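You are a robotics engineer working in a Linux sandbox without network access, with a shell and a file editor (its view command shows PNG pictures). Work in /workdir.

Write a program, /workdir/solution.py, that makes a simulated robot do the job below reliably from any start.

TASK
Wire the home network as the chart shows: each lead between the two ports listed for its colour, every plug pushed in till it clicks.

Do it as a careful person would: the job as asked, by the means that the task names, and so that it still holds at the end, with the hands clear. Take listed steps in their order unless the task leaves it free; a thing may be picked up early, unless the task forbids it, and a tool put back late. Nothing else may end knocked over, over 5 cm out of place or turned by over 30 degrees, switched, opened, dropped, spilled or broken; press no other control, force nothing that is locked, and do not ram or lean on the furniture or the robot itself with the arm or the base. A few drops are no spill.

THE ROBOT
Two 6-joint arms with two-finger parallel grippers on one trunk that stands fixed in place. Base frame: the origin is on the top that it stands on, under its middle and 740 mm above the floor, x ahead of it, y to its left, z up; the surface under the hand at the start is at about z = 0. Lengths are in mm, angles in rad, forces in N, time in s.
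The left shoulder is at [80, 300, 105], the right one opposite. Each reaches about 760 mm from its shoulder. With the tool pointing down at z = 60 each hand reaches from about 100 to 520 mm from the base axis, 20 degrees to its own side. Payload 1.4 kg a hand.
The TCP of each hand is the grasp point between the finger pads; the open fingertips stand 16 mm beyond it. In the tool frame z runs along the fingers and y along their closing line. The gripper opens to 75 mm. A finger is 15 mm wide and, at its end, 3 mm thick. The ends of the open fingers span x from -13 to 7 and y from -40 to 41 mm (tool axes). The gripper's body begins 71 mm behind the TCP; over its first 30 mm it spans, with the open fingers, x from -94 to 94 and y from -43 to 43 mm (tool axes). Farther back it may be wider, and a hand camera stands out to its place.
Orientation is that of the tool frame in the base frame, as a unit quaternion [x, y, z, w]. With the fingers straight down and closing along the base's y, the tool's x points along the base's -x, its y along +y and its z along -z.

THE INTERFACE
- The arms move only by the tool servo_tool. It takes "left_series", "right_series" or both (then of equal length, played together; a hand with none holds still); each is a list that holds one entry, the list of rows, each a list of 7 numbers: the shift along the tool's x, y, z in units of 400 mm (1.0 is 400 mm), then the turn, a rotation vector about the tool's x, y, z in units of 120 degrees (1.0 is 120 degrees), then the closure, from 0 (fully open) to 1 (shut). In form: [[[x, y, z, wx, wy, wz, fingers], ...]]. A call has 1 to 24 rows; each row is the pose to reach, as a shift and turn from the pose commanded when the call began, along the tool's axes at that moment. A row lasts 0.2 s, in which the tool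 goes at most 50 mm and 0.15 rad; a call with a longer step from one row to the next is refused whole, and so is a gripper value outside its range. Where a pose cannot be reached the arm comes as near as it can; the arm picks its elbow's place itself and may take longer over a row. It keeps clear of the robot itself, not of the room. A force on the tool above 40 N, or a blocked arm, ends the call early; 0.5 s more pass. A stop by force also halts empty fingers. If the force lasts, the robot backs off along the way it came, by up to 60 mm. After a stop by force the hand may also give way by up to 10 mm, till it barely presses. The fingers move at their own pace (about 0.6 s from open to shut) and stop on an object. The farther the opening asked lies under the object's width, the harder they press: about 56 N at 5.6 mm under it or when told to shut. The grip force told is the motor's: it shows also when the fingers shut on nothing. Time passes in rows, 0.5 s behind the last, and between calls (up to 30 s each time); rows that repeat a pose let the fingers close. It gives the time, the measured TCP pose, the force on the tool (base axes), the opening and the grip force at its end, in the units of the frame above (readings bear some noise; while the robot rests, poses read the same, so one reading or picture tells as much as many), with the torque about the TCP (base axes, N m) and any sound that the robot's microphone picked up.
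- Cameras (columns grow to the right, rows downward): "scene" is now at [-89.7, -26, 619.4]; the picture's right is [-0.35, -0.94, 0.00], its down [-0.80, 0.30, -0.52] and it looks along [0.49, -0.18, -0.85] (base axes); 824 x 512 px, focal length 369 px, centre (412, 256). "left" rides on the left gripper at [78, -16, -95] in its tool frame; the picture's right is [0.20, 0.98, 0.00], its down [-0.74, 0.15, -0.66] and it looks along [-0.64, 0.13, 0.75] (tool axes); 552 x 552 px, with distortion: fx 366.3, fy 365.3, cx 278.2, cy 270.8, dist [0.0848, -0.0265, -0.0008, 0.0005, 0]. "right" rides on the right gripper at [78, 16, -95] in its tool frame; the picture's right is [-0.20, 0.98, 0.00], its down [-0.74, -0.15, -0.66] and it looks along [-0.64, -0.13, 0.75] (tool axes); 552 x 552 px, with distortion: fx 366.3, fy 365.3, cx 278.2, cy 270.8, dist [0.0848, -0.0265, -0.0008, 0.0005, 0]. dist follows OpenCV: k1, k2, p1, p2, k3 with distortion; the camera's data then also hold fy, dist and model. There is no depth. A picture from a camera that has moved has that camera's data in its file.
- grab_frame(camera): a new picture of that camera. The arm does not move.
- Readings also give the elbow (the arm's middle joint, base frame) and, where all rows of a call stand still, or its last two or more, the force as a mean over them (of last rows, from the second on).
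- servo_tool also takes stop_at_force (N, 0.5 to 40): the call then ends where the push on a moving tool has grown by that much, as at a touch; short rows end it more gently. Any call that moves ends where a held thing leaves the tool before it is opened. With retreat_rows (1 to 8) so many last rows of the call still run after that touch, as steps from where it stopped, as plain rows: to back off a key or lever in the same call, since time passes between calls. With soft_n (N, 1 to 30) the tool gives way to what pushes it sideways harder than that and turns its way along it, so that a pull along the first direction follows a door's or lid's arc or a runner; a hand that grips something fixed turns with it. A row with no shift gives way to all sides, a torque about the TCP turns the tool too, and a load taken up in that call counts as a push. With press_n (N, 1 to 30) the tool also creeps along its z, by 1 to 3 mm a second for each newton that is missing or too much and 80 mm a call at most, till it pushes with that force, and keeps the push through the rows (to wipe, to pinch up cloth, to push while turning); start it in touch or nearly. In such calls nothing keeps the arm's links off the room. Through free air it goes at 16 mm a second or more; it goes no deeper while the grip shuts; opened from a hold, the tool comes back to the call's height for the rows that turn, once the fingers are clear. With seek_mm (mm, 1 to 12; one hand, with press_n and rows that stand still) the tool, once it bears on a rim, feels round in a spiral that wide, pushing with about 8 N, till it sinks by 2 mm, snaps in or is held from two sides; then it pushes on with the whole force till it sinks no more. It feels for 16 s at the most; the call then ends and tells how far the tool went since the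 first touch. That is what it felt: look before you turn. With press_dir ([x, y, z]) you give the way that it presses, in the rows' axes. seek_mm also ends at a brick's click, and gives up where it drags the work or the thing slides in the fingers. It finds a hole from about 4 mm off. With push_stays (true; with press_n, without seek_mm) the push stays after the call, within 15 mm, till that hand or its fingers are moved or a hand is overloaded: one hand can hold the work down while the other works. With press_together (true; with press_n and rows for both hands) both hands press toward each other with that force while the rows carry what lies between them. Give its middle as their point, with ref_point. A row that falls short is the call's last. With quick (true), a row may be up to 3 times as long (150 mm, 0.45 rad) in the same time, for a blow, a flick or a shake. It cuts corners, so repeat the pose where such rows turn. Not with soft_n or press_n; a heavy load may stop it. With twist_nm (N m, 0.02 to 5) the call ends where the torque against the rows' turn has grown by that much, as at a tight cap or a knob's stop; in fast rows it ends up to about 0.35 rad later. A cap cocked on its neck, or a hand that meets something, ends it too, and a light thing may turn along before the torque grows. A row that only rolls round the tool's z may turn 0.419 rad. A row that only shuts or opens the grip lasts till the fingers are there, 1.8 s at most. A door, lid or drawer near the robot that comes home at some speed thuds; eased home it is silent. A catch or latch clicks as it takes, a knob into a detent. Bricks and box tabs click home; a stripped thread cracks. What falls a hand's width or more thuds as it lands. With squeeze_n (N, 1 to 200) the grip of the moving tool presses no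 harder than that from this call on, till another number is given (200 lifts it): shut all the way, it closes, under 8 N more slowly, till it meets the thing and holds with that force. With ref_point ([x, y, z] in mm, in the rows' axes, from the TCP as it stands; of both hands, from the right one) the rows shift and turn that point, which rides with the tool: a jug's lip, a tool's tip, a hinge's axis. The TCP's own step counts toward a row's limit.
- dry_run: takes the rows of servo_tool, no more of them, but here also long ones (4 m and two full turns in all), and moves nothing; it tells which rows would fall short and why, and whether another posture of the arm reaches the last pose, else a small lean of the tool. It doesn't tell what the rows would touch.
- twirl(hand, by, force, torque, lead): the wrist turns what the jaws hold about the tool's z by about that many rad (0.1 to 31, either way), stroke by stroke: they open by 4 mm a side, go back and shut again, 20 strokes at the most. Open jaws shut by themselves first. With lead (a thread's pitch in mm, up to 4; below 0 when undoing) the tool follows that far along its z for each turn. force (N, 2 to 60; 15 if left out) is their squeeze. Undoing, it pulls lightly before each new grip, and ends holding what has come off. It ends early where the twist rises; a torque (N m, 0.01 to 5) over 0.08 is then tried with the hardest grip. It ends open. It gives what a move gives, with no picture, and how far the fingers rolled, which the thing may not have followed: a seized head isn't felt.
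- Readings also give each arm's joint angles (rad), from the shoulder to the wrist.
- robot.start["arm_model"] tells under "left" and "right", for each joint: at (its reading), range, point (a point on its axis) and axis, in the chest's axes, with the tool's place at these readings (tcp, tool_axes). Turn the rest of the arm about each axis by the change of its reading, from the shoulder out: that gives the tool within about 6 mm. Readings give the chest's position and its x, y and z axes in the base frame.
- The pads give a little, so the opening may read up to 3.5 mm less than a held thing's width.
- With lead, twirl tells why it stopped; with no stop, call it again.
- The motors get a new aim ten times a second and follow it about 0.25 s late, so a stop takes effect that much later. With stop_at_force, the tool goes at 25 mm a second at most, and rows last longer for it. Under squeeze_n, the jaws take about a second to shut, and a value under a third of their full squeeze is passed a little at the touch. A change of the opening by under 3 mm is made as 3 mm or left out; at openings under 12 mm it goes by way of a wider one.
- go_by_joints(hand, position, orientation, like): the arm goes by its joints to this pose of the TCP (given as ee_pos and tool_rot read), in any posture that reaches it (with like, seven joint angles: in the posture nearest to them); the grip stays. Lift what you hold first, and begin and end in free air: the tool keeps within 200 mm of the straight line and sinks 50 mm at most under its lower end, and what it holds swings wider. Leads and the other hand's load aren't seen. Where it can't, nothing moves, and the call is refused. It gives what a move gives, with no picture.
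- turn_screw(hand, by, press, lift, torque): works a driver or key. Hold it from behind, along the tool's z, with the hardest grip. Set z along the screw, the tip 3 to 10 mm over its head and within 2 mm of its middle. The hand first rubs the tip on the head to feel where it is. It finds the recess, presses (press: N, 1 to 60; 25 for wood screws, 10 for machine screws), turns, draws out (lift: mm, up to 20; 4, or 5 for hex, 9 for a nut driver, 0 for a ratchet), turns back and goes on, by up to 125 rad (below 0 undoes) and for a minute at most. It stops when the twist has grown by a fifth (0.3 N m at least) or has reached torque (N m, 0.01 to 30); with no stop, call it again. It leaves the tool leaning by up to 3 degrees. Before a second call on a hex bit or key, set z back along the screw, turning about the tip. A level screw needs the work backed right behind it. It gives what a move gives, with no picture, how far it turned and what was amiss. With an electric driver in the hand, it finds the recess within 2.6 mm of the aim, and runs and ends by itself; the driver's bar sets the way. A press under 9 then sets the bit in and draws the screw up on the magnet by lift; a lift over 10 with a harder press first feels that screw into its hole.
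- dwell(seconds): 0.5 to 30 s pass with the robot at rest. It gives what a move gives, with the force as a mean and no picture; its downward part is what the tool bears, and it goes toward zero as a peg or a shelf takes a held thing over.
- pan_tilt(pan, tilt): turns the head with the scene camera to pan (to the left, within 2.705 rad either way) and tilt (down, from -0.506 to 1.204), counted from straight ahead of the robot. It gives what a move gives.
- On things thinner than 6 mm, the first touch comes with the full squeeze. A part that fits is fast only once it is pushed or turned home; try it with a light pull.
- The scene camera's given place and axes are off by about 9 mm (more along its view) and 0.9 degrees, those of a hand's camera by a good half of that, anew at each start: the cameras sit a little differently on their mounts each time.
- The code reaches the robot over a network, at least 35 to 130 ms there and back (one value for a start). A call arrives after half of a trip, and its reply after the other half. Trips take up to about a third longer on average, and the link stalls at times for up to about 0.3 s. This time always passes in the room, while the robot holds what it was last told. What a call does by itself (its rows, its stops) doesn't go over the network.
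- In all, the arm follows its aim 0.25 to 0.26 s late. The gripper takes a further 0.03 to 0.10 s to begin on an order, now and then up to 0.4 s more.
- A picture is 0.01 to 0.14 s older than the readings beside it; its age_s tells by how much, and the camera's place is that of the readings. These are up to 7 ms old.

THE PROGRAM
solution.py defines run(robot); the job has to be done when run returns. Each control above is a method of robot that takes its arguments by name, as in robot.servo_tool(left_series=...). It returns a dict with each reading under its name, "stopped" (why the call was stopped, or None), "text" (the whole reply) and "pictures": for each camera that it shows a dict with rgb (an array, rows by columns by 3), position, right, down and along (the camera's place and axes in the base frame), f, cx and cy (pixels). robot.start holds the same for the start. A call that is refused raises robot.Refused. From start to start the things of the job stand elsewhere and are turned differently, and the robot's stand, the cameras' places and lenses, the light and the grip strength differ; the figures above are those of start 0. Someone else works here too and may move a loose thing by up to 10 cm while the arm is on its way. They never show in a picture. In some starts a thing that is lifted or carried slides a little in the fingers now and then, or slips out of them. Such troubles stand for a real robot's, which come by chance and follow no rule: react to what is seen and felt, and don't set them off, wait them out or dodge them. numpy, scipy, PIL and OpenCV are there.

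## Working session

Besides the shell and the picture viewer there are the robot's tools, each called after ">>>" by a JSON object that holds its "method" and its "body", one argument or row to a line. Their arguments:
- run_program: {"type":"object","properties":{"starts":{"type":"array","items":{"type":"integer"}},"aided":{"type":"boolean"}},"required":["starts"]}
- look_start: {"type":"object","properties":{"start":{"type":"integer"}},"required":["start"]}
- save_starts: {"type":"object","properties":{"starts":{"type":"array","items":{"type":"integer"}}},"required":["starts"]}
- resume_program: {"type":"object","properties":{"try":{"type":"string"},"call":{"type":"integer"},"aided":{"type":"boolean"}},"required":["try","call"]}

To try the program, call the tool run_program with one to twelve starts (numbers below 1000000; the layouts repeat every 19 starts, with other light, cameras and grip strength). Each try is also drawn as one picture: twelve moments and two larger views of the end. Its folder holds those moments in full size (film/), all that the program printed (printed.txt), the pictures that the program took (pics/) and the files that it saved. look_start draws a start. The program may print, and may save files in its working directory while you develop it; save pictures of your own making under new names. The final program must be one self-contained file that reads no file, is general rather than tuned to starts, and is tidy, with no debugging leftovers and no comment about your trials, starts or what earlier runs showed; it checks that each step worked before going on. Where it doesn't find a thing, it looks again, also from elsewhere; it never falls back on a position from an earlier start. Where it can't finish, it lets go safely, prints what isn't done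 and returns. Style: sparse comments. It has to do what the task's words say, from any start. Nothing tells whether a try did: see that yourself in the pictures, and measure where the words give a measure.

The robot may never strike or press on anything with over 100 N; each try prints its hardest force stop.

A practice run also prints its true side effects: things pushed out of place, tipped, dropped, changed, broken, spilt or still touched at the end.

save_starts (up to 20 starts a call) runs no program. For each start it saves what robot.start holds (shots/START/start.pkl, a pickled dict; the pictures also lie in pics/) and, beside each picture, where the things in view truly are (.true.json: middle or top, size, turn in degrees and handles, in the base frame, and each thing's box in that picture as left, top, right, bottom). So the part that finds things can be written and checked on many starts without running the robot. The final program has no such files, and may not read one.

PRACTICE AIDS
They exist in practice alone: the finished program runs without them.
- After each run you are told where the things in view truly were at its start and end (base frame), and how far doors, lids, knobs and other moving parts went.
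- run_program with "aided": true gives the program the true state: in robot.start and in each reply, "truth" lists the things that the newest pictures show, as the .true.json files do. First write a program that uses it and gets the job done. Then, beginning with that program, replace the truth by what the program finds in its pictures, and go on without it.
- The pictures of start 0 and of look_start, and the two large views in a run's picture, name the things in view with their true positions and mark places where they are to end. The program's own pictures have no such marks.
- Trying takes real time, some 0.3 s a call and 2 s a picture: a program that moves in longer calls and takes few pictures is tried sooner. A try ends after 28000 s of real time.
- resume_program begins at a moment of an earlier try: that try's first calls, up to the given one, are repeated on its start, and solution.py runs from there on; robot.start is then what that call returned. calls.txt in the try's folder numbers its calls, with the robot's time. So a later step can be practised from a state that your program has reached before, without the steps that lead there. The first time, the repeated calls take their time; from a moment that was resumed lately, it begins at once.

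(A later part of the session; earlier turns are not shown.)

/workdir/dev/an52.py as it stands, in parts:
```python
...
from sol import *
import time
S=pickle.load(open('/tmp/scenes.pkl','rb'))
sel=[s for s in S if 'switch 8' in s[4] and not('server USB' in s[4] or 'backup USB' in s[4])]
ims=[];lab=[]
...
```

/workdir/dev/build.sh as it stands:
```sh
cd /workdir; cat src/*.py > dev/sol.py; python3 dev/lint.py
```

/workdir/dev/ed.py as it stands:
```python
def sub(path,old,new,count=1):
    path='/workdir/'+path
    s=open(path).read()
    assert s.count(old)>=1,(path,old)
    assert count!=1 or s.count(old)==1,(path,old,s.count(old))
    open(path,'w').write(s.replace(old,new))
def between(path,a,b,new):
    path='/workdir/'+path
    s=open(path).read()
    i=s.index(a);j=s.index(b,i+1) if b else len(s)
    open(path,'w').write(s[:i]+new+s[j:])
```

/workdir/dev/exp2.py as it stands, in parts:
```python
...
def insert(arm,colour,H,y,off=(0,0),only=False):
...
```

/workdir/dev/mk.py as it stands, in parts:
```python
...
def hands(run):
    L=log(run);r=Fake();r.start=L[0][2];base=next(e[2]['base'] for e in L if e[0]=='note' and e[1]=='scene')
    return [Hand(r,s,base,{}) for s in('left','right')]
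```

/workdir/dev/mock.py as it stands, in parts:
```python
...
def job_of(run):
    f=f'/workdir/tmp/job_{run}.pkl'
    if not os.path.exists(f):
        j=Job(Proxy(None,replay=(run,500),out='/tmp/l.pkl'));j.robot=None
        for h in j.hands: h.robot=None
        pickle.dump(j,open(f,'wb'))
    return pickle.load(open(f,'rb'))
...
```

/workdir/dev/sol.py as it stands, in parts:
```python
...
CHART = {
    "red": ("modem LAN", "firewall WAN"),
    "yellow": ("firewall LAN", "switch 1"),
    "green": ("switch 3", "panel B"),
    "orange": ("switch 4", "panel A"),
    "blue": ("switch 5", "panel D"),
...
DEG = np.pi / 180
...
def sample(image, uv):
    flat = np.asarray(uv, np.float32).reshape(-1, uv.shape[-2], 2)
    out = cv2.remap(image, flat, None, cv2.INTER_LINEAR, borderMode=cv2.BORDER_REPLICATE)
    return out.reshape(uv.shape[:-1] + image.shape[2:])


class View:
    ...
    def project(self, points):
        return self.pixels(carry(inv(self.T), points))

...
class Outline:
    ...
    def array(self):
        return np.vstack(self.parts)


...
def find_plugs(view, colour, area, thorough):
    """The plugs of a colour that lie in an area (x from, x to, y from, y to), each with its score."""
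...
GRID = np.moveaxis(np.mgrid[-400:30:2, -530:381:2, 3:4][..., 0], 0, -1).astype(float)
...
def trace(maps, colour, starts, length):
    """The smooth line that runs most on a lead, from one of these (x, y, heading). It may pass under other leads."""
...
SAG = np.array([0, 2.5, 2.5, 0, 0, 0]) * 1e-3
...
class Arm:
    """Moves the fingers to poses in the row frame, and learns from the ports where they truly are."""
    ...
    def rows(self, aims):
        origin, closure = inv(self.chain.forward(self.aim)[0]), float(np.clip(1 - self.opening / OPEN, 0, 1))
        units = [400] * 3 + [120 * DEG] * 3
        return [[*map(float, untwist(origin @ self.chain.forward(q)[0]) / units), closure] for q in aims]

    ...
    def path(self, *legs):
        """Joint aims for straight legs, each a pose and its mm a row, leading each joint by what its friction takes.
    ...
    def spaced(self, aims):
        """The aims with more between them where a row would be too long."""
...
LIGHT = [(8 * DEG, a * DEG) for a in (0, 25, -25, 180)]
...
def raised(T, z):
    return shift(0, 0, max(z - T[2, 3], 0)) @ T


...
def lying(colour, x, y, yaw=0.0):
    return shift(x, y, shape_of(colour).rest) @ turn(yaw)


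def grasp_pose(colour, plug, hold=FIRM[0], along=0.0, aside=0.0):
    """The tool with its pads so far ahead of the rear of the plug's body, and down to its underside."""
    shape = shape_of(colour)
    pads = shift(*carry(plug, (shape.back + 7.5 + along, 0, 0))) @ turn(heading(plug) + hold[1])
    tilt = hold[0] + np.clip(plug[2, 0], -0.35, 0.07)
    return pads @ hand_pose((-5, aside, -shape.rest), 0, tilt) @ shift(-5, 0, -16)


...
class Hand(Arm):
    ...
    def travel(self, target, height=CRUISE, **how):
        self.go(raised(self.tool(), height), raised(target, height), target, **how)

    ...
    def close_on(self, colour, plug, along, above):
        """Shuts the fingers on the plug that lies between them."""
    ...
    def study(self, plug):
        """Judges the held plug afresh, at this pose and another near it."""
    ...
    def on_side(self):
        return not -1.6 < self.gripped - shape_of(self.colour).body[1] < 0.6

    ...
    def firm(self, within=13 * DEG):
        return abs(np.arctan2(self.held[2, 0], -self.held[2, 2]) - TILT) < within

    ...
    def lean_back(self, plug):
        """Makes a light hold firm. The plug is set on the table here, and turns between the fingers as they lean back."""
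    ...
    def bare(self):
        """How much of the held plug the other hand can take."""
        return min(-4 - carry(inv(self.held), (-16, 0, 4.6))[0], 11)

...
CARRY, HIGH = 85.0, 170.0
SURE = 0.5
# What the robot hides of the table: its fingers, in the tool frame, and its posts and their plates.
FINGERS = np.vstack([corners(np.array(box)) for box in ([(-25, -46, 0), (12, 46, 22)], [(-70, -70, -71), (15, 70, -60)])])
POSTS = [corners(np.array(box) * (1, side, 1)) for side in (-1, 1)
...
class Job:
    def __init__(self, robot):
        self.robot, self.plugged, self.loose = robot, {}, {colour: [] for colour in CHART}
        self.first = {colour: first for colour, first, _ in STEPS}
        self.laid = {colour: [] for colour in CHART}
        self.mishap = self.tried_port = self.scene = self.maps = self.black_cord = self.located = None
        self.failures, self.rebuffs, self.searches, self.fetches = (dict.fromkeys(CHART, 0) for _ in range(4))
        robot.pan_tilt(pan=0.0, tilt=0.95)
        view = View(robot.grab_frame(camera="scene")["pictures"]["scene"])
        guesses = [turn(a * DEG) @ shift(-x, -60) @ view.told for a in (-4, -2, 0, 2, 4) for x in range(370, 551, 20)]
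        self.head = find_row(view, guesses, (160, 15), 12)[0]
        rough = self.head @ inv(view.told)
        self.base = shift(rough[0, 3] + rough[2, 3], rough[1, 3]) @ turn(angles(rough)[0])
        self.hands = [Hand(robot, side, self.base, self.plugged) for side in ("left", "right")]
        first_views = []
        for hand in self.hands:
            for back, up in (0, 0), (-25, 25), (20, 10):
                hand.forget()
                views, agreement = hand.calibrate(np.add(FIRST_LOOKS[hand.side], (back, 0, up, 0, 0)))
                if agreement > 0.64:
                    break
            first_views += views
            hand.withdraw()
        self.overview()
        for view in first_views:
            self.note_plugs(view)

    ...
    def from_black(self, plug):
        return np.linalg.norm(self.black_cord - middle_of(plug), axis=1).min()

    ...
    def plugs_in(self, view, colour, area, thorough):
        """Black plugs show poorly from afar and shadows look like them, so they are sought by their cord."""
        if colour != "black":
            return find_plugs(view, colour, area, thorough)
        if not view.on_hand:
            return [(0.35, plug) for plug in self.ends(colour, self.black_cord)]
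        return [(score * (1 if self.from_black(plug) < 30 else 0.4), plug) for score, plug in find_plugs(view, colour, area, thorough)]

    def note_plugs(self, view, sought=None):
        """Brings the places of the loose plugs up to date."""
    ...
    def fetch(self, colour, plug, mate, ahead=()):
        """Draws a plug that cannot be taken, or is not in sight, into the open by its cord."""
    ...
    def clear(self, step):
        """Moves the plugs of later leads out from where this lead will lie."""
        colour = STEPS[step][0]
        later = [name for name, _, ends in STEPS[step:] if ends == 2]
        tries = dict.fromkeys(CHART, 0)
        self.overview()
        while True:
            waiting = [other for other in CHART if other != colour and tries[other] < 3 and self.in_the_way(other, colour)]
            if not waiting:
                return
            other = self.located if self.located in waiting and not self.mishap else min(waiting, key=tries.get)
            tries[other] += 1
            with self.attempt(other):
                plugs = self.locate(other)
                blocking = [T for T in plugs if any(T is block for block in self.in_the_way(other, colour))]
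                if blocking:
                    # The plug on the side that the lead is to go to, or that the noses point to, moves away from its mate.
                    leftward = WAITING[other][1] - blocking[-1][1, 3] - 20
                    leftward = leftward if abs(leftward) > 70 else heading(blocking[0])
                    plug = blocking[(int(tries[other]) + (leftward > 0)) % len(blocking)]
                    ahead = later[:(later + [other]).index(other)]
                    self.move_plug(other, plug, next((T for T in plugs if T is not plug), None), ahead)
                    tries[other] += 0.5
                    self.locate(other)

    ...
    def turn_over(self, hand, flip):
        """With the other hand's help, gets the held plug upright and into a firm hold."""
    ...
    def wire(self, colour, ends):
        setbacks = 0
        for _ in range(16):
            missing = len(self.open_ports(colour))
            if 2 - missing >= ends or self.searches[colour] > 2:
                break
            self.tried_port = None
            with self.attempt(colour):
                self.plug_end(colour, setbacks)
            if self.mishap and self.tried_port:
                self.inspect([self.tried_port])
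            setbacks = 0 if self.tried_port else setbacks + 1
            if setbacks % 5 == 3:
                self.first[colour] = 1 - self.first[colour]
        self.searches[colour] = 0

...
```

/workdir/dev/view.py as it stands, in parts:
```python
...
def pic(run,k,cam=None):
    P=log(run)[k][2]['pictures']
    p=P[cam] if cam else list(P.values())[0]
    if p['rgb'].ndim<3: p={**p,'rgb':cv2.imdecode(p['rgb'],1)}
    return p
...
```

```bash
cd /workdir && sed -n 274,306p src/h_task.py; cat dev/mock.py; cat dev/trace_.py
```

```text
        if mate is not None and np.linalg.norm((mate - place)[:2, 3]) < 55 and not any(
                self.blocks(colour, middle_of(mate), other) for other in ahead):
            return [lying(colour, mate[0, 3], mate[1, 3] + 42 * side)], 0.0
        return [place @ shift(0, 20 * side)], -40 * side * (plug[0, 3] > place[0, 3] + 60)

    def ways(self, colour, plug, holds, y):
        """The hands and holds that can take a plug. After a failure another comes first."""
        ways = [(hand, hold) for hold in holds for hand in self.hands_for(y) if hand.takes(colour, plug, hold)]
        plain = [way for way in ways if way[1][1] != np.pi]
        turned = self.failures[colour] % max(len(plain), 1)
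        return plain[turned:] + plain[:turned] + ways[len(plain):]

    def fit_for(self, colour, target):
        """Whether a hand that reaches an open port of this lead can take a plug from here."""
        return any(hand.takes(colour, target, along=-4) and any(
            hand.reaches(grasp_pose(colour, seat(port, 15))) for port in self.open_ports(colour)) for hand in self.hands)

    def move_plug(self, colour, plug, mate, ahead=()):
        """Lays a plug in a clear place, from where it can be taken to its port."""
        self.overview()
        wishes, beside = self.wishes(colour, plug, mate, ahead)
        targets, ways = self.spots(colour, wishes, mate, ahead, beside), self.ways(colour, plug, FIRM + LIGHT, plug[1, 3])
        way = next(((hand, hold) for target in targets if ways and self.fit_for(colour, target) for hand, hold in ways
                    if hand.takes(colour, target, (hold[0], np.pi * (hold[1] == np.pi)))), None)
        if way:
            with suppress(Cramped):
                self.pick(way[0], colour, plug, way[1])
                return self.set_down(way[0], targets, mate, beside)
        return self.fetch(colour, plug, mate, ahead)

    def fetch(self, colour, plug, mate, ahead=()):
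        """Draws a plug that cannot be taken, or is not in sight, into the open by its cord."""
        self.overview()
import pickle,os
from trace_ import Proxy
from sol import *
def job_of(run):
    f=f'/workdir/tmp/job_{run}.pkl'
    if not os.path.exists(f):
        j=Job(Proxy(None,replay=(run,500),out='/tmp/l.pkl'));j.robot=None
        for h in j.hands: h.robot=None
        pickle.dump(j,open(f,'wb'))
    return pickle.load(open(f,'rb'))
def moved(j,x,y):
    d=shift(-x,-y)@inv(j.base)
    j.base=d@j.base
    for h in j.hands: h.base=j.base;h.error[:]=0
def empty(j):
    j.scene=1;j.maps={c:np.zeros(GRID.shape[:2],np.float32) for c in CHART};j.loose={c:[] for c in CHART}
import pickle,time,sys,glob,numpy as np
np.set_printoptions(precision=2,suppress=True,linewidth=220)
class Handover(BaseException): pass
def entries(run):
    for name in sorted(glob.glob(sorted(glob.glob(f'/workdir/runs/{run}*'),key=len)[0]+'/log*.pkl')):
        f=open(name,'rb')
        try:
            while 1: yield pickle.load(f)
        except (EOFError,pickle.UnpicklingError): pass
def unpack(r):
    import cv2
    if r.get('pictures'): r={**r,'pictures':{c:{**p,'rgb':cv2.imdecode(p['rgb'],1) if p['rgb'].ndim<3 else p['rgb']} for c,p in r['pictures'].items()}}
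    return r
class Proxy:
    """replay=(run,n): the first n calls are answered from that run's log; stop=True raises Handover after them."""
    def __init__(s,robot,replay=None,stop=False,out='log00.pkl',limit=2000):
        s.limit=limit;s.part=0
        s._r=robot; s.Refused=robot.Refused if robot else ZeroDivisionError; s.calls=0; s.n=0; s.upto=0; s.stop=stop; s.off=0
        if replay:
            s.src=entries(replay[0]); s.start=next(s.src)[2]; s.upto=replay[1]
        else: s.start=robot.start
        s.f=open(out,'wb'); s.put(('start',None,s.start))
    def put(s,e):
        pickle.dump(e,s.f); s.f.flush(); s.n+=1
        if s.f.tell()>36e6: s.part+=1;s.f=open('log%02d.pkl'%s.part,'wb')
    def __getattr__(s,name):
        def call(**kw):
            if s.calls<s.upto:
                e=next(s.src)
                while e[0] in('plug','note'): e=next(s.src)
                if e[0]!=name: raise SystemExit(f'REPLAY DIVERGED at call {s.calls+1}: {e[0]} vs {name}')
                if e[1]!=kw and not s.off: s.off=1; print('REPLAY ARGS DIFFER at call',s.calls+1)
                s.calls+=1; s.put(e)
                if 'refused' in e[2]: raise s.Refused(e[2]['refused'])
                s.last=unpack(e[2]); return s.last
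            if s.stop:
                s.stop=False; print('HANDOVER'); raise Handover()
            s.calls+=1
            try: r=getattr(s._r,name)(**kw)
            except s.Refused as x: s.put((name,kw,{'refused':str(x)})); raise
            s.last=r
            rr=dict(r)
            if r.get('clock',0)>s.limit: s.limit=1e9;raise Handover()
            if rr.get('pictures'):
                import cv2
                rr['pictures']={c:{**p,'rgb':cv2.imencode('.png',p['rgb'],[cv2.IMWRITE_PNG_COMPRESSION,1])[1]} for c,p in r['pictures'].items()}
            s.put((name,kw,rr))
            return r
        return call
```

```bash
cd /workdir && head -30 src/a_geom.py && cat dev/lint.py | head -40 && cat src/f_arm.py
```

```text
"""Wires the home network: nine leads, each between the two ports that the chart lists.

Lengths are in mm. Poses are 4x4 matrices. The row frame stands on the table under the middle
of the switch's face: x into the devices, y to the left, z up. A plug's frame is at the tip of
its nose: x the way it points, z toward its latch.
"""
from contextlib import contextmanager, suppress

import cv2
import numpy as np
from scipy.ndimage import gaussian_filter1d
from scipy.spatial.transform import Rotation

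CHART = {
    "red": ("modem LAN", "firewall WAN"),
    "yellow": ("firewall LAN", "switch 1"),
    "green": ("switch 3", "panel B"),
    "orange": ("switch 4", "panel A"),
    "blue": ("switch 5", "panel D"),
    "pink": ("switch 6", "panel E"),
    "purple": ("switch 7", "panel C"),
    "teal": ("switch 8", "server LAN"),
    "black": ("server USB", "backup USB"),
}

# The equipment: each port's y, and each device's left and right y, height and colour.
PORTS = {
    "modem LAN": 289.8, "firewall WAN": 215.4, "firewall LAN": 179.1,
    **{f"switch {i + 1}": 109.2 - 31.2 * i for i in range(8)},
    **{f"panel {c}": -173.0 - 31.2 * i for i, c in enumerate("ABCDE")},
import ast,builtins,collections,re
src=open('/workdir/dev/sol.py').read();t=ast.parse(src);top=[]
for n in t.body:
    if isinstance(n,(ast.FunctionDef,ast.ClassDef)): top.append(n.name)
    elif isinstance(n,ast.Assign): top+=[x.id for g in n.targets for x in ast.walk(g) if isinstance(x,ast.Name)]
    elif isinstance(n,(ast.Import,ast.ImportFrom)): top+=[a.asname or a.name for a in n.names]
d=[k for k,v in collections.Counter(top).items() if v>1]
if d: print('DUPLICATE',d)
def scope(f,outer):
    loc=set(outer)
    for x in ast.walk(f):
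        if isinstance(x,ast.Name) and not isinstance(x.ctx,ast.Load): loc.add(x.id)
        elif isinstance(x,ast.arg): loc.add(x.arg)
        elif isinstance(x,ast.FunctionDef) and x is not f: loc.add(x.name)
        elif isinstance(x,ast.ExceptHandler) and x.name: loc.add(x.name)
    used={x.id for x in ast.walk(f) if isinstance(x,ast.Name) and isinstance(x.ctx,ast.Load)}
    if used-loc: print('UNDEFINED',f.name,used-loc)
    un={x.id for x in ast.walk(f) if isinstance(x,ast.Name)}-used-{'_'}
    if un: print('unused local',f.name,un)
    sh={x.id for x in ast.walk(f) if isinstance(x,ast.Name) and not isinstance(x.ctx,ast.Load)}|{x.arg for x in ast.walk(f) if isinstance(x,ast.arg)}
    called={x.func.id for x in ast.walk(f) if isinstance(x,ast.Call) and isinstance(x.func,ast.Name)}
    if sh&called&set(top): print('SHADOWED CALL',f.name,sh&called&set(top))
G=set(top)|set(dir(builtins));meths=[]
for n in t.body:
    for f in ([n] if isinstance(n,ast.FunctionDef) else [m for m in n.body if isinstance(m,ast.FunctionDef)] if isinstance(n,ast.ClassDef) else []):
        scope(f,G)
        if f is not n: meths.append(f.name)
un=[k for k in top+meths if len(re.findall(r'\b'+k+r'\b',src))<2 and k[0]!='_']
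if un: print('unused',un)
stored={x.attr for x in ast.walk(t) if isinstance(x,ast.Attribute) and not isinstance(x.ctx,ast.Load)}|set(meths)|{x.id for n in t.body if isinstance(n,ast.ClassDef) for a in n.body if isinstance(a,ast.Assign) for x in ast.walk(a) if isinstance(x,ast.Name)}
bad={x.attr for x in ast.walk(t) if isinstance(x,ast.Attribute) and isinstance(x.value,ast.Name) and x.value.id in('self','hand','view','around','seen') and x.attr not in stored}
if bad-{'sum','mean'}: print('NO SUCH ATTR',bad)
long=[i+1 for i,l in enumerate(src.split('\n')) if len(l)>130]
if long: print('long lines',long)


# ---------------------------------------------------------------- an arm

# How far friction and weight hold each joint off its aim, and the joints' springs (N mm a rad).
LAG = np.array([6.5, 17, 16, 15, 15, 14]) * 1e-3
SAG = np.array([0, 2.5, 2.5, 0, 0, 0]) * 1e-3
SHAKE = LAG * [1, 1, -1, -1, 1, 1]
STIFFNESS = np.array([80, 80, 80, 11, 11, 11]) * 1e3
OPEN = 75.0
GENTLE, SNUG, FULL = 4, 20, 200
DOWN = pose(np.diag([-1.0, 1.0, -1.0]))
# Spreads of the base's place, the joints' zeros, the tool's place and a part that changes from pose to pose.
DOUBT = np.r_[14, 8, 3, 0.005, 0.005, 0.025, [0.035] * 6, [1.0] * 3, [0.008] * 3, [1.3] * 3, [0.005] * 3]
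PLAY = np.r_[[0.7] * 3, [0.003] * 3]
STRAIN = np.r_[[2.0] * 3, [0.008] * 3]
# Points of the hand, each with the distance that it must keep from the post under the shoulder.
HULL = np.array([(-25, 0, -52, 181), (96, 22, -108, 115), (-74, 0, -83, 123), (50, 0, -130, 127)])


class Mishap(Exception):
    """A step that did not work."""


def hand_pose(position, yaw=0.0, tilt=0.0):
    """The tool with its fingers leaning forward by tilt."""
    return shift(*position) @ turn(yaw, -tilt) @ DOWN


class Arm:
    """Moves the fingers to poses in the row frame, and learns from the ports where they truly are."""

    def __init__(self, robot, side, base, plugged):
        self.robot, self.side, self.base, self.plugged = robot, side, base, plugged
        self.chain = Chain(robot.start["arm_model"][side], np.array(robot.start["chest position"]))
        self.note(robot.start)
        self.aim, self.adrift = self.q.copy(), True
        self.opening, self.squeeze, self.clicked, self.stopped = OPEN, FULL, False, False
        self.held, self.colour = None, None
        self.told_mount = inv(self.chain.forward(self.q)[0]) @ View(robot.start["pictures"][side]).told
        self.mount = self.told_mount
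        self.forget()

    def forget(self):
        self.error, self.doubt = np.zeros(24), np.diag(DOUBT ** 2)
        self.sighted_at = self.tool()

    def note(self, reply):
        self.width = reply[self.side + "_width"]
        q = np.array(reply[self.side + "_joint angles"])[JOINTS]
        T, J = self.chain.forward(q)
        miss = np.array(reply[self.side + "_ee_pos"]) - T[:3, 3]
        self.q = q + J[:3].T @ np.linalg.solve(J[:3] @ J[:3].T + 1e4 * np.eye(3), miss)

    def listen(self, reply):
        self.clicked |= any(sound in str(reply.get("heard")) for sound in ("snap", "click"))

    def tool(self, q=None, error=None):
        q, e = self.q if q is None else q, self.error if error is None else error
        return twist(e[:6]) @ self.base @ self.chain.forward(q + e[6:12])[0] @ twist(e[12:18] + e[18:])

    def joints(self, tool, near=None):
        """The readings at which the fingers are at this pose, and how far they fall short."""
        e = self.error
        T = inv(twist(e[:6]) @ self.base) @ tool @ inv(twist(e[12:18] + e[18:]))
        return self.chain.inverse(T, self.q if near is None else near, e[6:12])

    def reaches(self, tool, spare=0.04):
        """Whether the arm can take this pose, with so much to spare in its joints and clear of the robot's posts."""
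        q, short = self.joints(tool, self.chain.at)
        room = np.minimum(q - self.chain.limits[:, 0], self.chain.limits[:, 1] - q).min()
        x, y, z = carry(self.chain.forward(q)[0], HULL[:, :3] * (1, np.sign(self.told_mount[1, 3]), 1)).T
        shoulder = np.linalg.norm([x - 27, y - self.chain.points[0, 1], np.maximum(z - 73, 0)], axis=0)
        return short < 0.5 and room > spare and (np.minimum(shoulder, np.hypot(x + 12, y) + 56) > HULL[:, 3]).all()

    def rows(self, aims):
        origin, closure = inv(self.chain.forward(self.aim)[0]), float(np.clip(1 - self.opening / OPEN, 0, 1))
        units = [400] * 3 + [120 * DEG] * 3
        return [[*map(float, untwist(origin @ self.chain.forward(q)[0]) / units), closure] for q in aims]

    def align(self):
        """Tells the arm its aim outright. Rows count from that aim, which is not known after a call that fell short."""
        T = self.chain.forward(self.aim)[0]
        with suppress(self.robot.Refused):
            reply = self.robot.go_by_joints(hand=self.side, position=T[:3, 3].tolist(), like=np.insert(self.aim, 2, 0).tolist(),
                                            orientation=Rotation.from_matrix(T[:3, :3]).as_quat().tolist())
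            self.note(reply)
            self.listen(reply)
            self.adrift = bool(reply["stopped"])

    def play(self, aims):
        """Sends joint aims as rows, in as many calls as they need. False if a call was stopped."""
        while aims:
            if self.adrift:
                self.align()
            aims = self.spaced(aims)
            part, aims = aims[:24], aims[24:]
            try:
                reply = self.robot.servo_tool(squeeze_n=FULL if self.opening else self.squeeze,
                                              **{self.side + "_series": [self.rows(part)]})
            except self.robot.Refused as refusal:
                raise Mishap("a move was refused") from refusal
            self.note(reply)
            self.listen(reply)
            self.aim = part[-1]
            if reply["stopped"] or "out of reach" in reply["text"]:
                self.aim, self.adrift = self.q.copy(), True
            if reply["stopped"]:
                self.stopped = True
                return False
        return True

    def path(self, *legs):
        """Joint aims for straight legs, each a pose and its mm a row, leading each joint by what its friction takes.

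        Gives the aims, and the angles that the joints should then have.
        """
        here, q = self.tool(), self.q
        lead = np.clip(self.aim - q + SAG, -LAG, LAG)
        aims, run = [], np.zeros(6)
        for target, pace in legs:
            way, spin = target[:3, 3] - here[:3, 3], untwist(inv(here) @ target)[3:]
            count = int(max(np.linalg.norm(way) / pace, np.linalg.norm(spin) / min(0.09, pace / 200))) + 1
            for k in np.arange(1, count + 1) / count:
                tool = shift(*k * way) @ here @ twist(np.r_[0, 0, 0, k * spin])
                step, short = self.joints(tool, q)
                if short > 0.5:
                    step, short = min((step, short), self.joints(tool, self.chain.at), key=lambda pair: pair[1])
                if short > (15 if k == 1 and target is legs[-1][0] else 40):
                    raise Mishap("out of reach")
                run = np.where(run * (step - q) < 0, 0, run) + step - q
                lead = np.where(np.abs(run) > 0.002, np.sign(run) * LAG, lead)
                aims.append(np.clip(step + lead - SAG, *self.chain.limits.T))
                q = step
            here = target
        return aims, q

    def move(self, *targets, pace=30.0, rest=2, settle=False):
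        """Goes through these poses. To settle, a fading shake lets the joints slip to the middle of their friction's band."""
        aims, q = self.path(*[(target, pace) for target in targets])
        if not settle:
            self.play(aims + aims[-1:] * rest)
            return
        shake = [q - SAG + SHAKE * a * (-1) ** k for k, a in enumerate(np.linspace(1.9, 0.7, 8))] + [q - SAG]
        if self.play(aims + shake) and np.linalg.norm((self.tool() - self.tool(q))[:3, 3]) > 3.5:
            self.adrift = True
            self.play(shake)

    def bearing(self, q, wrench):
        """How far the aims lie off the angles q for the held plug to press with this force and torque at its nose."""
        T, J = self.chain.forward(q + self.error[6:12])
        nose = T[:3, :3] @ self.held[:3]
        force, torque = nose[:, :3] @ wrench[:3], nose[:, :3] @ wrench[3:]
        return J.T @ np.r_[force, np.cross(nose[:, 3], force) + torque] / STIFFNESS

    def bear_down(self, force):
        """Presses the fingertips down for a moment."""
        aims, q = self.path((shift(0, 0, -6) @ self.tool(), 4))
        T, J = self.chain.forward(q + self.error[6:12])
        push = J.T @ np.r_[0, 0, -force, np.cross(16 * T[:3, 2], (0, 0, -force))] / STIFFNESS
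        self.play(aims + [aims[-1] + share * push for share in (0.4, 0.7, 1, 1, 1, 0.4)] + [q - SAG])

    def spaced(self, aims):
        """The aims with more between them where a row would be too long."""
        out, last = [], self.aim
        for q in aims:
            count, excess = 0, 1
            while excess >= 1:
                count = int(count * excess) + 1
                steps = np.linspace(last, q, count + 1)
                poses = [self.chain.forward(step)[0] for step in steps]
                rows = np.array([untwist(inv(a) @ b) for a, b in zip(poses, poses[1:])])
                excess = (np.linalg.norm(rows.reshape(-1, 2, 3), axis=-1) / (46, 0.138)).max()
            out += list(steps[1:])
            last = q
        return out

    def allowed(self, *tools):
        """Whether the robot itself finds these poses in reach."""
        rows = self.rows([self.joints(tool, self.chain.at)[0] for tool in tools])
        with suppress(self.robot.Refused):
            return "robot's body" not in self.robot.dry_run(**{self.side + "_series": [rows]})["text"]
        return True

    def spread(self, opening):
        self.opening = opening
        self.play([self.aim] * 3)

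    def shut(self, squeeze):
        self.opening, self.squeeze = 0, squeeze
        self.play([self.aim] * 5)
        for _ in range(6):
            before = self.width
            if not self.play([self.aim]) or self.width > before - 0.3:
                break

    def picture(self):
        reply = self.robot.grab_frame(camera=self.side)
        self.listen(reply)
        view = View(reply["pictures"][self.side])
        view.T = self.tool() @ self.mount
        hide_fingers(view, self.mount, self.width)
        balance(view)
        return view

    def look(self, learn=True):
        """A picture from the hand, placed by the ports where they show."""
        view = self.picture()
        view.behind_hand = view.hidden.copy()
        for port, colour in self.plugged.items():
            hide_plug(view, colour, seat(port, shape_of(colour).nose[0]))
        clear = view.hidden.copy()
        if self.held is not None:
            hide_plug(view, self.colour, self.tool() @ self.held)
        view.placed = self.sight(view, learn)
        view.hidden = clear
        return view

    def expect(self):
        """How the errors show in the tool's pose, and the spread of that pose."""
        here = self.tool()
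        keep = np.r_[np.ones(18), [np.exp(-np.linalg.norm(here[:3, 3] - self.sighted_at[:3, 3]) / 120)] * 6]
        self.error = self.error * keep
        self.doubt = self.doubt * np.outer(keep, keep) + np.diag((1 - keep ** 2) * DOUBT ** 2)
        self.sighted_at = here = self.tool()
        H = np.array([untwist(inv(here) @ self.tool(error=self.error + 1e-5 * e)) / 1e-5 for e in np.eye(24)]).T
        return H, H @ self.doubt @ H.T + np.diag(PLAY ** 2)

    def tips(self):
        """How high the fingertips are."""
        return carry(self.tool(), (5, 0, 16))[2]

    def feel_table(self):
        """Learns from the fingertips resting on the table."""
        H, spread = self.expect()
        up = self.tool()[2, :3]
        h = np.r_[up, np.cross((5, 0, 16), up)]
        gain = self.doubt @ H.T @ h / (h @ spread @ h + 0.5)
        self.error = self.error - gain * self.tips()
        self.doubt = self.doubt - np.outer(gain, h @ H @ self.doubt)

    def sight(self, view, learn=True, start=None):
        """Sets the view's pose by the ports that it shows, and learns from that unless the arm is strained."""
        H, spread = self.expect()
        view.T = self.tool() @ self.mount
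        loose = spread if learn else spread + np.diag(STRAIN ** 2)
        T, info, ports, cases = fit_row(view, view.T if start is None else start, view.T, loose, inv(self.mount),
                                        [4, 3, 2, 1.5], 13 if start is None else 4)
        if ports.sum() < max(8, 0.45 * len(ports)) or ports.sum() + cases.sum() < 24:
            return False
        if learn:
            gain = self.doubt @ H.T @ np.linalg.inv(spread)
            self.error = self.error + gain @ untwist(inv(self.tool()) @ T @ inv(self.mount))
            self.doubt = self.doubt - gain @ (spread - np.linalg.inv(info)) @ gain.T
        view.T = T
        return True
```

```bash
cd /workdir && cat > /tmp/e1.py <<'EOF'
import sys; sys.path.insert(0,'/workdir/dev')
from ed import *
sub('src/a_geom.py','from contextlib import contextmanager, suppress\n','import time\nfrom contextlib import contextmanager, suppress\n')
sub('src/h_task.py','''        return [(score * (1 if self.from_black(plug) < 30 else 0.4), plug) for score, plug in find_plugs(view, colour, area, thorough)]
''','''        return [(score * (1 if self.from_black(plug) < 30 else 0.4), plug)
                for score, plug in find_plugs(view, colour, area, thorough)]
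''')
sub('src/h_task.py','SURE = 0.5\n','SURE = 0.5\nTIME_ALLOWED = 24000\n')
sub('src/h_task.py','''        self.laid = {colour: [] for colour in CHART}
''','''        self.laid, self.deadline = {colour: [] for colour in CHART}, time.monotonic() + TIME_ALLOWED
''')
sub('src/h_task.py','''            if not waiting:
                return
''','''            if not waiting or time.monotonic() > self.deadline:
                return
''')
sub('src/h_task.py','''if 2 - missing >= ends or self.searches[colour] > 2:''','''if 2 - missing >= ends or self.searches[colour] > 2 or time.monotonic() > self.deadline:''')
EOF
python3 /tmp/e1.py && sh dev/build.sh && cd dev && rm -f ../tmp/job_045_start1*.pkl && ls ../tmp/*.pkl && cat > an47.py <<'EOF'
# smoke test with a fake robot that follows its aims
from mock import *
import sol,copy
from view import pic
j=job_of('045_start104')
print({c:[(round(s.score,2),s.middle[:2].round()) for s in j.loose[c]] for c in CHART})
P=pic('044_start38',252)
class Fake:
    Refused=ZeroDivisionError
    def grab_frame(s,camera): return {'pictures':{camera:P}}
    def dry_run(s,**k): return {'text':'ok'}
for h in j.hands: h.robot=Fake()
def play(a,aims):
    aims=a.spaced(aims);a.rows(aims);a.aim=aims[-1];a.q=aims[-1]+SAG;a.width=a.opening or W[0];return True
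W=[13.4]
Arm.play=play
H=j.hands[1];P0=lying('teal',-100,-300)
H.travel(grasp_pose('teal',P0,LIGHT[0]));H.close_on('teal',P0,3,False);print(H.on_side(),H.firm(),H.bare())
H.lean_back(P0);print(H.firm(),H.latch)
H.study(raised(P0,85));print(H.latch)
import time;t=time.time();j.turn_over(H,True);print('ok',time.time()-t,H.held[:3,3])
H.held=None
W[0]=3.8
sol.cord_shift=lambda *a:np.zeros(3)
sc=j.scene
for c in 'black','teal','red':
    j.scene=sc
    j.fetch(c,None,None);print('fetched',c,j.laid[c][-1][:3,3])
    j.scene=sc
    j.fetch(c,j.loose[c][0].plug,None);print('fetched',c,j.laid[c][-1][:3,3])
EOF
time python3 an47.py
```

```text
../tmp/g0.pkl
../tmp/g13.pkl
../tmp/g22.pkl
../tmp/g27.pkl
../tmp/g3.pkl
../tmp/g32.pkl
../tmp/g38.pkl
../tmp/g39.pkl
../tmp/g46.pkl
../tmp/g8.pkl
../tmp/job_040_start3.pkl
../tmp/job_041_start76.pkl
../tmp/sh.pkl
{'red': [(np.float64(1.0), array([-57., 195.])), (np.float64(1.0), array([-75., 158.]))], 'yellow': [(np.float64(1.0), array([-53., 267.])), (np.float64(0.89), array([-29., 300.]))], 'green': [(np.float64(1.0), array([-27., -97.])), (np.float64(1.0), array([-22., -57.]))], 'orange': [(np.float64(1.0), array([-52.,  94.])), (np.float64(0.96), array([-68.,  58.]))], 'blue': [(np.float64(0.87), array([-28., -21.])), (np.float64(0.84), array([-26.,  19.]))], 'pink': [(np.float64(1.0), array([ -55., -291.])), (np.float64(1.0), array([ -40., -330.])), (np.float64(0.13), array([-145., -296.]))], 'purple': [(np.float64(1.0), array([-105., -183.])), (np.float64(1.0), array([-114., -223.]))], 'teal': [(np.float64(1.0), array([ -56., -448.])), (np.float64(0.83), array([ -53., -486.]))], 'black': [(np.float64(1.0), array([-154., -350.])), (0.35, array([-167., -308.])), (0.35, array([-181., -348.])), (np.float64(0.22), array([-152., -309.]))]}
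False False 11
True [np.float64(2.0424793788364957)]
[np.float64(2.0424793788364957), np.float64(2.0424793788364957)]
ok 0.45793604850769043 [-26.05  -0.    26.42]Traceback (most recent call last):
  File "/workdir/dev/an47.py", line 28, in <module>
    j.fetch(c,None,None);print('fetched',c,j.laid[c][-1][:3,3])
    ~~~~~~~^^^^^^^^^^^^^
  File "/workdir/dev/sol.py", line 2041, in fetch
    raise Cramped("the cord is out of reach")
sol.Cramped: the cord is out of reach

real	0m29.826s
user	0m30.323s
sys	0m0.300s
```

```bash
cd /workdir/dev && python3 - <<'EOF'
s=open('an47.py').read()
s=s[:s.index("for c in 'black'")]+'''for c in 'black','teal','red','green':
  for p in None,j.loose[c][0].plug:
    j.scene=sc
    try: j.fetch(c,p,None);print('fetched',c,j.laid[c][-1][:3,3])
    except Mishap as e: print(c,e)
'''
open('an47.py','w').write(s)
EOF
time python3 an47.py | tail -9
```

```text
{'red': [(np.float64(1.0), array([-57., 195.])), (np.float64(1.0), array([-75., 158.]))], 'yellow': [(np.float64(1.0), array([-53., 267.])), (np.float64(0.89), array([-29., 300.]))], 'green': [(np.float64(1.0), array([-27., -97.])), (np.float64(1.0), array([-22., -57.]))], 'orange': [(np.float64(1.0), array([-52.,  94.])), (np.float64(0.96), array([-68.,  58.]))], 'blue': [(np.float64(0.87), array([-28., -21.])), (np.float64(0.84), array([-26.,  19.]))], 'pink': [(np.float64(1.0), array([ -55., -291.])), (np.float64(1.0), array([ -40., -330.])), (np.float64(0.13), array([-145., -296.]))], 'purple': [(np.float64(1.0), array([-105., -183.])), (np.float64(1.0), array([-114., -223.]))], 'teal': [(np.float64(1.0), array([ -56., -448.])), (np.float64(0.83), array([ -53., -486.]))], 'black': [(np.float64(1.0), array([-154., -350.])), (0.35, array([-167., -308.])), (0.35, array([-181., -348.])),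 (np.float64(0.22), array([-152., -309.]))]}
False False 11
True [np.float64(2.0424793788364957)]
[np.float64(2.0424793788364957), np.float64(2.0424793788364957)]
ok 0.43303871154785156 [-26.05  -0.    26.42]
black the cord is out of reach
fetched black [-112.   -384.      4.45]Traceback (most recent call last):
  File "/workdir/dev/an47.py", line 29, in <module>
    try: j.fetch(c,p,None);print('fetched',c,j.laid[c][-1][:3,3])
         ~~~~~~~^^^^^^^^^^
  File "/workdir/dev/sol.py", line 2028, in fetch
    line, beyond = self.cord(colour)[::(-1) ** self.fetches[colour]], 5
                   ~~~~~~~~~^^^^^^^^
  File "/workdir/dev/sol.py", line 1869, in cord
    return trace_loose(self.maps, colour, 2 * leg_length(colour) + 15)
  File "/workdir/dev/sol.py", line 839, in trace_loose
    line = trace(maps, colour, np.array([(*line[-3, :2], np.arctan2(*(line[-6] - line[-3])[1::-1]))]), length)
                                                                      ~~~~^^^^
IndexError: index -6 is out of bounds for axis 0 with size 5

real	0m2.874s
user	0m2.942s
sys	0m0.116s
```

```bash
cd /workdir && cat src/e_cords.py
```

```text
# ---------------------------------------------------------------- cords in a picture

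CORD = 5.5
STEP = 6.0
GRID = np.moveaxis(np.mgrid[-400:30:2, -530:381:2, 3:4][..., 0], 0, -1).astype(float)
# The way that each lead's colour lies off the table's (degrees), which blur does not change.
TINTS = {"red": -1, "orange": -32, "yellow": -63, "green": -140, "teal": -171, "blue": 125, "purple": 50, "pink": 4}


def leg_length(colour):
    """From a nose to the bend in the middle of the lead."""
    return 165.0 if colour in ("red", "yellow", "black") else 205.0


def lead_maps(view, points):
    """How much each lead shows at each of these points."""
    uv = view.project(points)
    r, g, b = np.moveaxis(sample(view.rgb, uv) * view.gain / TABLE_COLOUR, -1, 0)
    tint = np.arctan2(b - g, r - g)
    # White lies the same way as orange.
    strong = ramp(np.hypot(b - g, r - g) - 0.3 * np.maximum(np.cos(tint + 0.5), 0) ** 12, 0.1, 0.26)
    maps = {colour: strong * ramp(np.abs(wrap(tint - way * DEG)), 0.36, 0.2) for colour, way in TINTS.items()}
    dark = ramp(sample(view.shade, uv) * np.maximum((r + g) / (2 * b + 0.01), 1), 0.85, 0.6)
    maps["black"] = dark * (1 - strong) * (0.4 + 0.6 * ramp(points[..., 0], -25, -45)) * (np.abs(points[..., 1] + 110) < 402)
    return {colour: np.float32(shown * view.shows(uv) * (points[..., 0] < -6)) for colour, shown in maps.items()}


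def on_grid(values, points):
    return sample(values, (points[..., 1::-1] - GRID[0, 0, 1::-1]) / 2)


def trace(maps, colour, starts, length):
    """The smooth line that runs most on a lead, from one of these (x, y, heading). It may pass under other leads."""
    own = cv2.GaussianBlur(maps[colour], (0, 0), 0.8)
    lead = np.maximum(own, 0.25 * np.max([maps[other] for other in TINTS], 0)) - 0.3
    lines, ways, scores = starts[:, None, :2], starts[:, 2], np.zeros(len(starts))
    bends, best = np.array([-45, -32, -20, -11, -4, 0, 4, 11, 20, 32, 45]) * DEG, (0.0, lines[0])
    for _ in range(round(length / STEP)):
        ways = ways[:, None] + bends
        steps = STEP * np.dstack([np.cos(ways), np.sin(ways)])
        ends = lines[:, -1:] + steps
        new = (np.linalg.norm(ends[:, :, None] - lines[:, None, :-3], axis=-1) > 5).all(-1)
        scores = scores[:, None] + np.where(new, on_grid(lead, ends) + on_grid(lead, ends - steps / 2), -0.6) - 2 * bends ** 2
        order = np.argsort(-scores, axis=None)
        cells = np.round(np.dstack([ends / 3, wrap(ways) / 0.3])).reshape(-1, 3)[order] @ (1e5, 1e2, 1)
        i, j = np.divmod(order[np.sort(np.unique(cells, return_index=True)[1])[:400]], len(bends))
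        lines, ways, scores = np.hstack([lines[i], ends[i, j, None]]), ways[i, j], scores[i, j]
        best = max(best, (scores[0], lines[0]), key=lambda pair: pair[0])
    return np.insert(best[1], 2, CORD / 2, axis=1)


def trace_loose(maps, colour, length):
    """The line of a lead from one end to the other, wherever it lies."""
    dense, seeds = cv2.GaussianBlur(maps[colour], (0, 0), 0.8) * cv2.GaussianBlur(maps[colour], (0, 0), 8), []
    for _ in range(12):
        j, i = cv2.minMaxLoc(dense)[3]
        cv2.circle(dense, (j, i), 12, 0, -1)
        seeds += [(*GRID[i, j, :2], way * DEG) for way in range(0, 360, 30)]
    line = trace(maps, colour, np.array(seeds), length)
    for _ in range(2 * (len(line) > 8)):
        line = trace(maps, colour, np.array([(*line[-3, :2], np.arctan2(*(line[-6] - line[-3])[1::-1]))]), length)
    # A line that has jumped from one plug to the other is opened there, where the lead is thickest.
    thick = gaussian_filter1d(on_grid(cv2.GaussianBlur(maps[colour], (0, 0), 2.5), line), 3, mode="wrap")
    jump = thick.argmax()
    return np.roll(line, -jump, 0) if np.linalg.norm(line[0] - line[-1]) < 70 and 8 < jump < len(line) - 9 else line


def cord_shift(view, colour, points):
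    """How far to the side of these points a cord is seen to lie, or None."""
    aside = np.arange(-14, 14.1, 0.5)
    moves = aside[:, None] * unit(np.cross((0, 0, 1), points[-1] - points[0]))
    like = gaussian_filter1d(like_lead(colour, tones(view, view.project(points + moves[:, None]))).mean(1), 3)
    k = np.argmax(like - 0.015 * np.abs(aside))
    return moves[k] if like[k] > 0.35 else None
```

```bash
cd /workdir/dev && cat > an53.py <<'EOF'
from mock import *
j=job_of('045_start104')
maps=j.maps
im=np.zeros(GRID.shape[:2]+(3,),np.uint8)
v=j.scene
rgb=np.uint8(np.clip(sample(v.rgb,v.project(GRID))*(255 if v.rgb.max()<=1.5 else 1),0,255))
m=np.uint8(np.dstack([maps['teal']]*3)*255).copy()
colour='teal';length=425
dense, seeds = cv2.GaussianBlur(maps[colour], (0, 0), 0.8) * cv2.GaussianBlur(maps[colour], (0, 0), 8), []
for _ in range(12):
    jj, i = cv2.minMaxLoc(dense)[3]
    cv2.circle(dense, (jj, i), 12, 0, -1)
    seeds += [(*GRID[i, jj, :2], way * DEG) for way in range(0, 360, 30)]
line = trace(maps, colour, np.array(seeds), length)
L=[line]
line = trace(maps, colour, np.array([(*line[-3, :2], np.arctan2(*(line[-6] - line[-3])[1::-1]))]), length);L.append(line)
out=[cv2.resize(rgb[:,:150,::-1].copy(),None,fx=3,fy=3)]
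for l in L:
    print(l[:,:2].round().tolist())
    mm=cv2.resize(m[:,:150],None,fx=3,fy=3)
    cv2.polylines(mm,[np.int32((l[:,1::-1]-GRID[0,0,1::-1])/2*3)],False,(0,0,255),1);out.append(mm)
cv2.imwrite('/workdir/v/m.png',np.hstack(out))
EOF
python3 an53.py
```

```text
[[-94.0, -454.0], [-100.0, -454.0], [-106.0, -454.0], [-112.0, -454.0], [-118.0, -454.0], [-124.0, -454.0], [-130.0, -454.0], [-136.0, -454.0], [-142.0, -455.0], [-148.0, -456.0], [-154.0, -456.0], [-160.0, -456.0], [-166.0, -456.0], [-172.0, -456.0], [-178.0, -456.0], [-184.0, -458.0], [-190.0, -459.0], [-195.0, -460.0], [-201.0, -460.0], [-207.0, -461.0], [-213.0, -462.0], [-219.0, -463.0], [-225.0, -464.0], [-231.0, -466.0], [-236.0, -468.0], [-242.0, -470.0], [-247.0, -474.0], [-250.0, -479.0], [-249.0, -485.0], [-248.0, -491.0], [-247.0, -497.0], [-243.0, -502.0], [-239.0, -505.0], [-233.0, -507.0], [-227.0, -508.0], [-221.0, -508.0], [-215.0, -508.0], [-209.0, -508.0], [-203.0, -508.0], [-197.0, -508.0], [-191.0, -506.0], [-185.0, -505.0], [-179.0, -504.0], [-173.0, -503.0], [-168.0, -502.0], [-162.0, -501.0], [-156.0, -500.0], [-150.0, -499.0], [-144.0, -498.0], [-138.0, -497.0], [-132.0, -496.0], [-126.0, -496.0], [-120.0, -495.0], [-114.0, -494.0], [-108.0, -494.0], [-102.0, -494.0], [-96.0, -494.0], [-90.0, -493.0], [-84.0, -492.0], [-78.0, -491.0], [-73.0, -488.0], [-69.0, -484.0], [-67.0, -478.0], [-66.0, -472.0], [-67.0, -466.0], [-70.0, -461.0], [-74.0, -456.0], [-79.0, -454.0], [-85.0, -452.0], [-90.0, -450.0], [-96.0, -449.0], [-102.0, -449.0]]
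[[-90.0, -450.0], [-85.0, -452.0], [-79.0, -454.0], [-73.0, -455.0], [-67.0, -457.0]]
```

View /workdir/v/m.png

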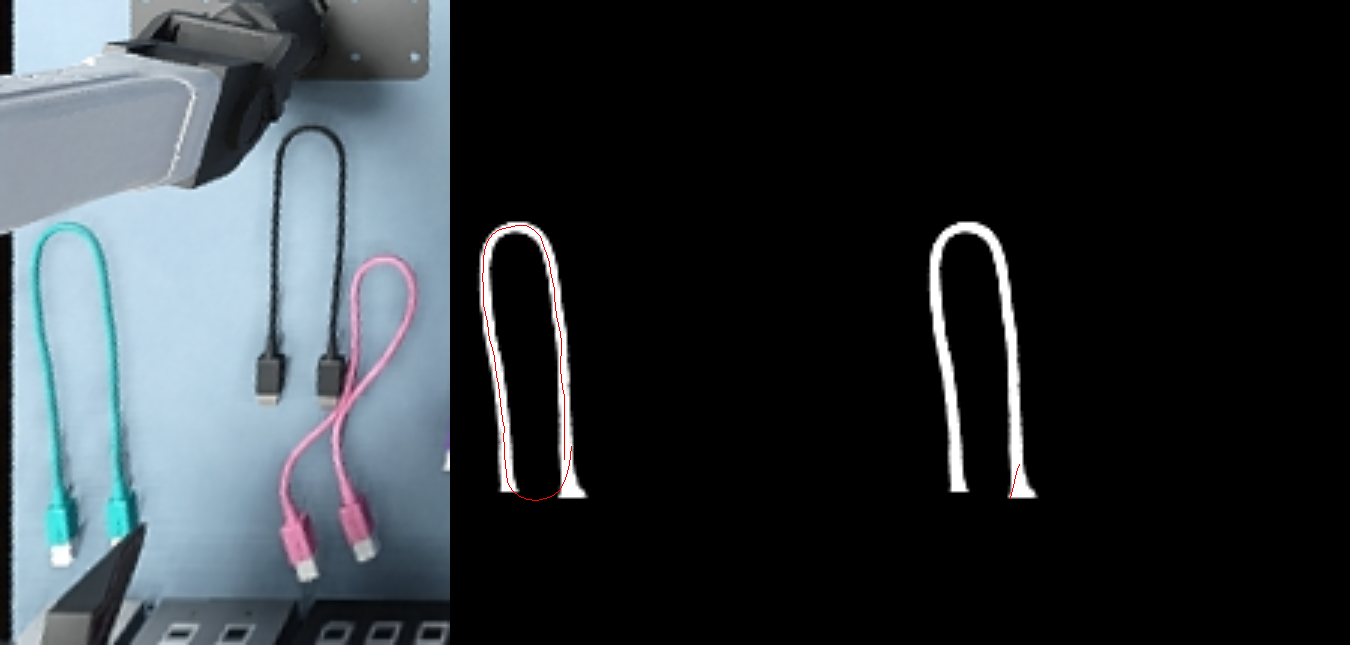

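```bash
cd /workdir && grep -n "def balance" -A22 src/*.py | cut -d- -f3- ; grep -n "def overview" -A18 dev/src_old11/h_task.py; grep -n "def find_plugs" -A48 src/d_plugs.py | cut -d- -f2-
```

```text
src/d_plugs.py:40:def balance(view):
    """Finds the gains that give the table its known colour, and each pixel's brightness against its surroundings."""
    v, u = np.mgrid[10:view.size[1]:8, 10:view.size[0]:8].reshape(2, -1)
    spot = view.on_plane(np.c_[u, v], 0)
    rgb = view.rgb[v, u]
    ratio = rgb[:, 2] / (rgb[:, 0] + 1)
    table = ((spot[:, 0] < -5) & (spot[:, 0] > -400) & (spot[:, 1] > -500) & (spot[:, 1] < 420) & (view.hidden[v, u] == 0)
             & (ratio > 1.12) & (ratio < 2.1) & (rgb[:, 1] > 55))
    view.gain = TABLE_COLOUR / np.median(rgb[table], 0) if table.sum() > 30 else np.ones(3, np.float32)
    light = np.minimum(view.rgb[..., 2] * view.gain[2], 195).astype(np.float32)
    size = 71 if view.on_hand else 17
    around = cv2.morphologyEx(cv2.blur(light, (3, 3)), cv2.MORPH_CLOSE, np.ones((size, size), np.uint8))
    view.shade = (light / (around + 1)).astype(np.float32)


def tones(view, uv):
    """Hue, saturation, brightness and shade, with the table's colour as the standard."""
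    full = 253 * view.gain.min()
    rgb = np.minimum(sample(view.rgb, uv) * view.gain, full).astype(np.float32)
    # Glaring pink has more red than the picture holds.
    rgb[..., 0] += np.clip(2 * (rgb[..., 2] - rgb[..., 1]), 0, 45) * ramp(rgb[..., 0] / full, 0.97, 0.995)
    hsv = cv2.cvtColor(rgb.reshape(1, -1, 3), cv2.COLOR_RGB2HSV).reshape(rgb.shape)
    return (*np.moveaxis(hsv, -1, 0), sample(view.shade, uv))
115:    def overview(self):
116-        """Looks at the whole table, unless nothing has been touched since the last time."""
117-        if self.scene:
118-            return
119-        for hand in self.hands:
120-            hand.withdraw()
121-        self.scene = view = View(self.robot.grab_frame(camera="scene")["pictures"]["scene"])
122-        view.T = self.head
123-        for hand in self.hands:
124-            view.hide(carry(inv(view.T) @ hand.tool(), FINGERS))
125-        balance(view)
126-        self.maps = lead_maps(view, GRID)
127-        for port, colour in self.plugged.items():
128-            hide_plug(view, colour, seat(port, shape_of(colour).nose[0]))
129-        self.note_plugs(view)
130-
131-    def cord(self, colour, plug=None):
132-        """The line of a lead, from behind this plug or else from the end that is plugged in."""
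133-        leeway = 12 if plug is None else 4
224:def find_plugs(view, colour, area, thorough):
    """The plugs of a colour that lie in an area (x from, x to, y from, y to), each with its score."""
    shape, least = shape_of(colour), (0.45 if colour == "black" else 0.22) * (0.65 if thorough else 1)
    x, y = np.meshgrid(np.arange(area[0], min(area[1], -4), 1.5), np.arange(area[2], area[3], 1.5), indexing="ij")
    if min(x.shape) < 3:
        return []
    uv = view.project(np.dstack([x, y, 0 * x + shape.rest]))
    lead = (like_lead(colour, tones(view, uv)) * view.shows(uv)).astype(np.float32)
    thick = cv2.GaussianBlur(lead, (0, 0), 3.5)
    rough = []
    for _ in range(24 if thorough else 12):
        _, top, _, (j, i) = cv2.minMaxLoc(thick)
        if top < 0.42:
            break
        cv2.circle(thick, (j, i), 7, 0, -1)
        best = np.array([x[i, j], y[i, j], 0.0])
        for steps in [(np.arange(-6, 7, 3), np.arange(-6, 7, 3), np.arange(-180, 180, 12) * DEG),
                      (np.arange(-2, 3), np.arange(-2, 3), np.arange(-9, 10, 3) * DEG)]:
            trials = best + np.array(np.meshgrid(*steps)).reshape(3, -1).T
            reach = shape.nose[0] + shape.body[0] / 2
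            spots = np.c_[trials[:, 0] + reach * np.cos(trials[:, 2]), trials[:, 1] + reach * np.sin(trials[:, 2]),
                          np.full(len(trials), shape.rest), trials[:, 2]]
            scores = plug_scores(view, colour, spots)
            near = scores >= 0.98 * scores.max()
            k = scores.argmax()
            near &= np.abs(trials[:, 2] - trials[k, 2]) < 0.4
            best, spot = trials[near].mean(0), spots[near].mean(0)
        if scores[k] > least and spot[0] < 8 and (shape is NETWORK or best[0] < -14):
            rough.append((scores[k], shift(*spot[:3]) @ turn(spot[3])))
    if not view.on_hand:
        return distinct([(score / 2, T) for score, T in rough], 11)
    found = []
    for score, T in distinct(rough, 2):
        fitted, _, good = fit_plug(view, colour, T, T, LYING, FINE, 5)
        sure = ramp(good.sum() / max(len(good), 36), 0.35, 0.75)
        found.append((score ** 0.5 * (0.2 + 0.8 * sure), fitted if sure > 0.3 else T))
        if thorough and sure < 0.9 and len(found) < 10:
            fitted, good = fit_lying(view, colour, T)
            score = plug_scores(view, colour, np.array([[*fitted[:3, 3], heading(fitted)]]))[0]
            found.append((score ** 0.5 * ramp(good.sum() / max(len(good), 36), 0.25, 0.72), fitted))
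    return distinct(found, 11)


def distinct(found, gap):
    kept = []
    for score, T in sorted(found, key=lambda pair: -pair[0]):
        if all(np.linalg.norm(middle_of(T) - middle_of(other)) > gap for _, other in kept):
            kept.append((score, T))
    return kept
```

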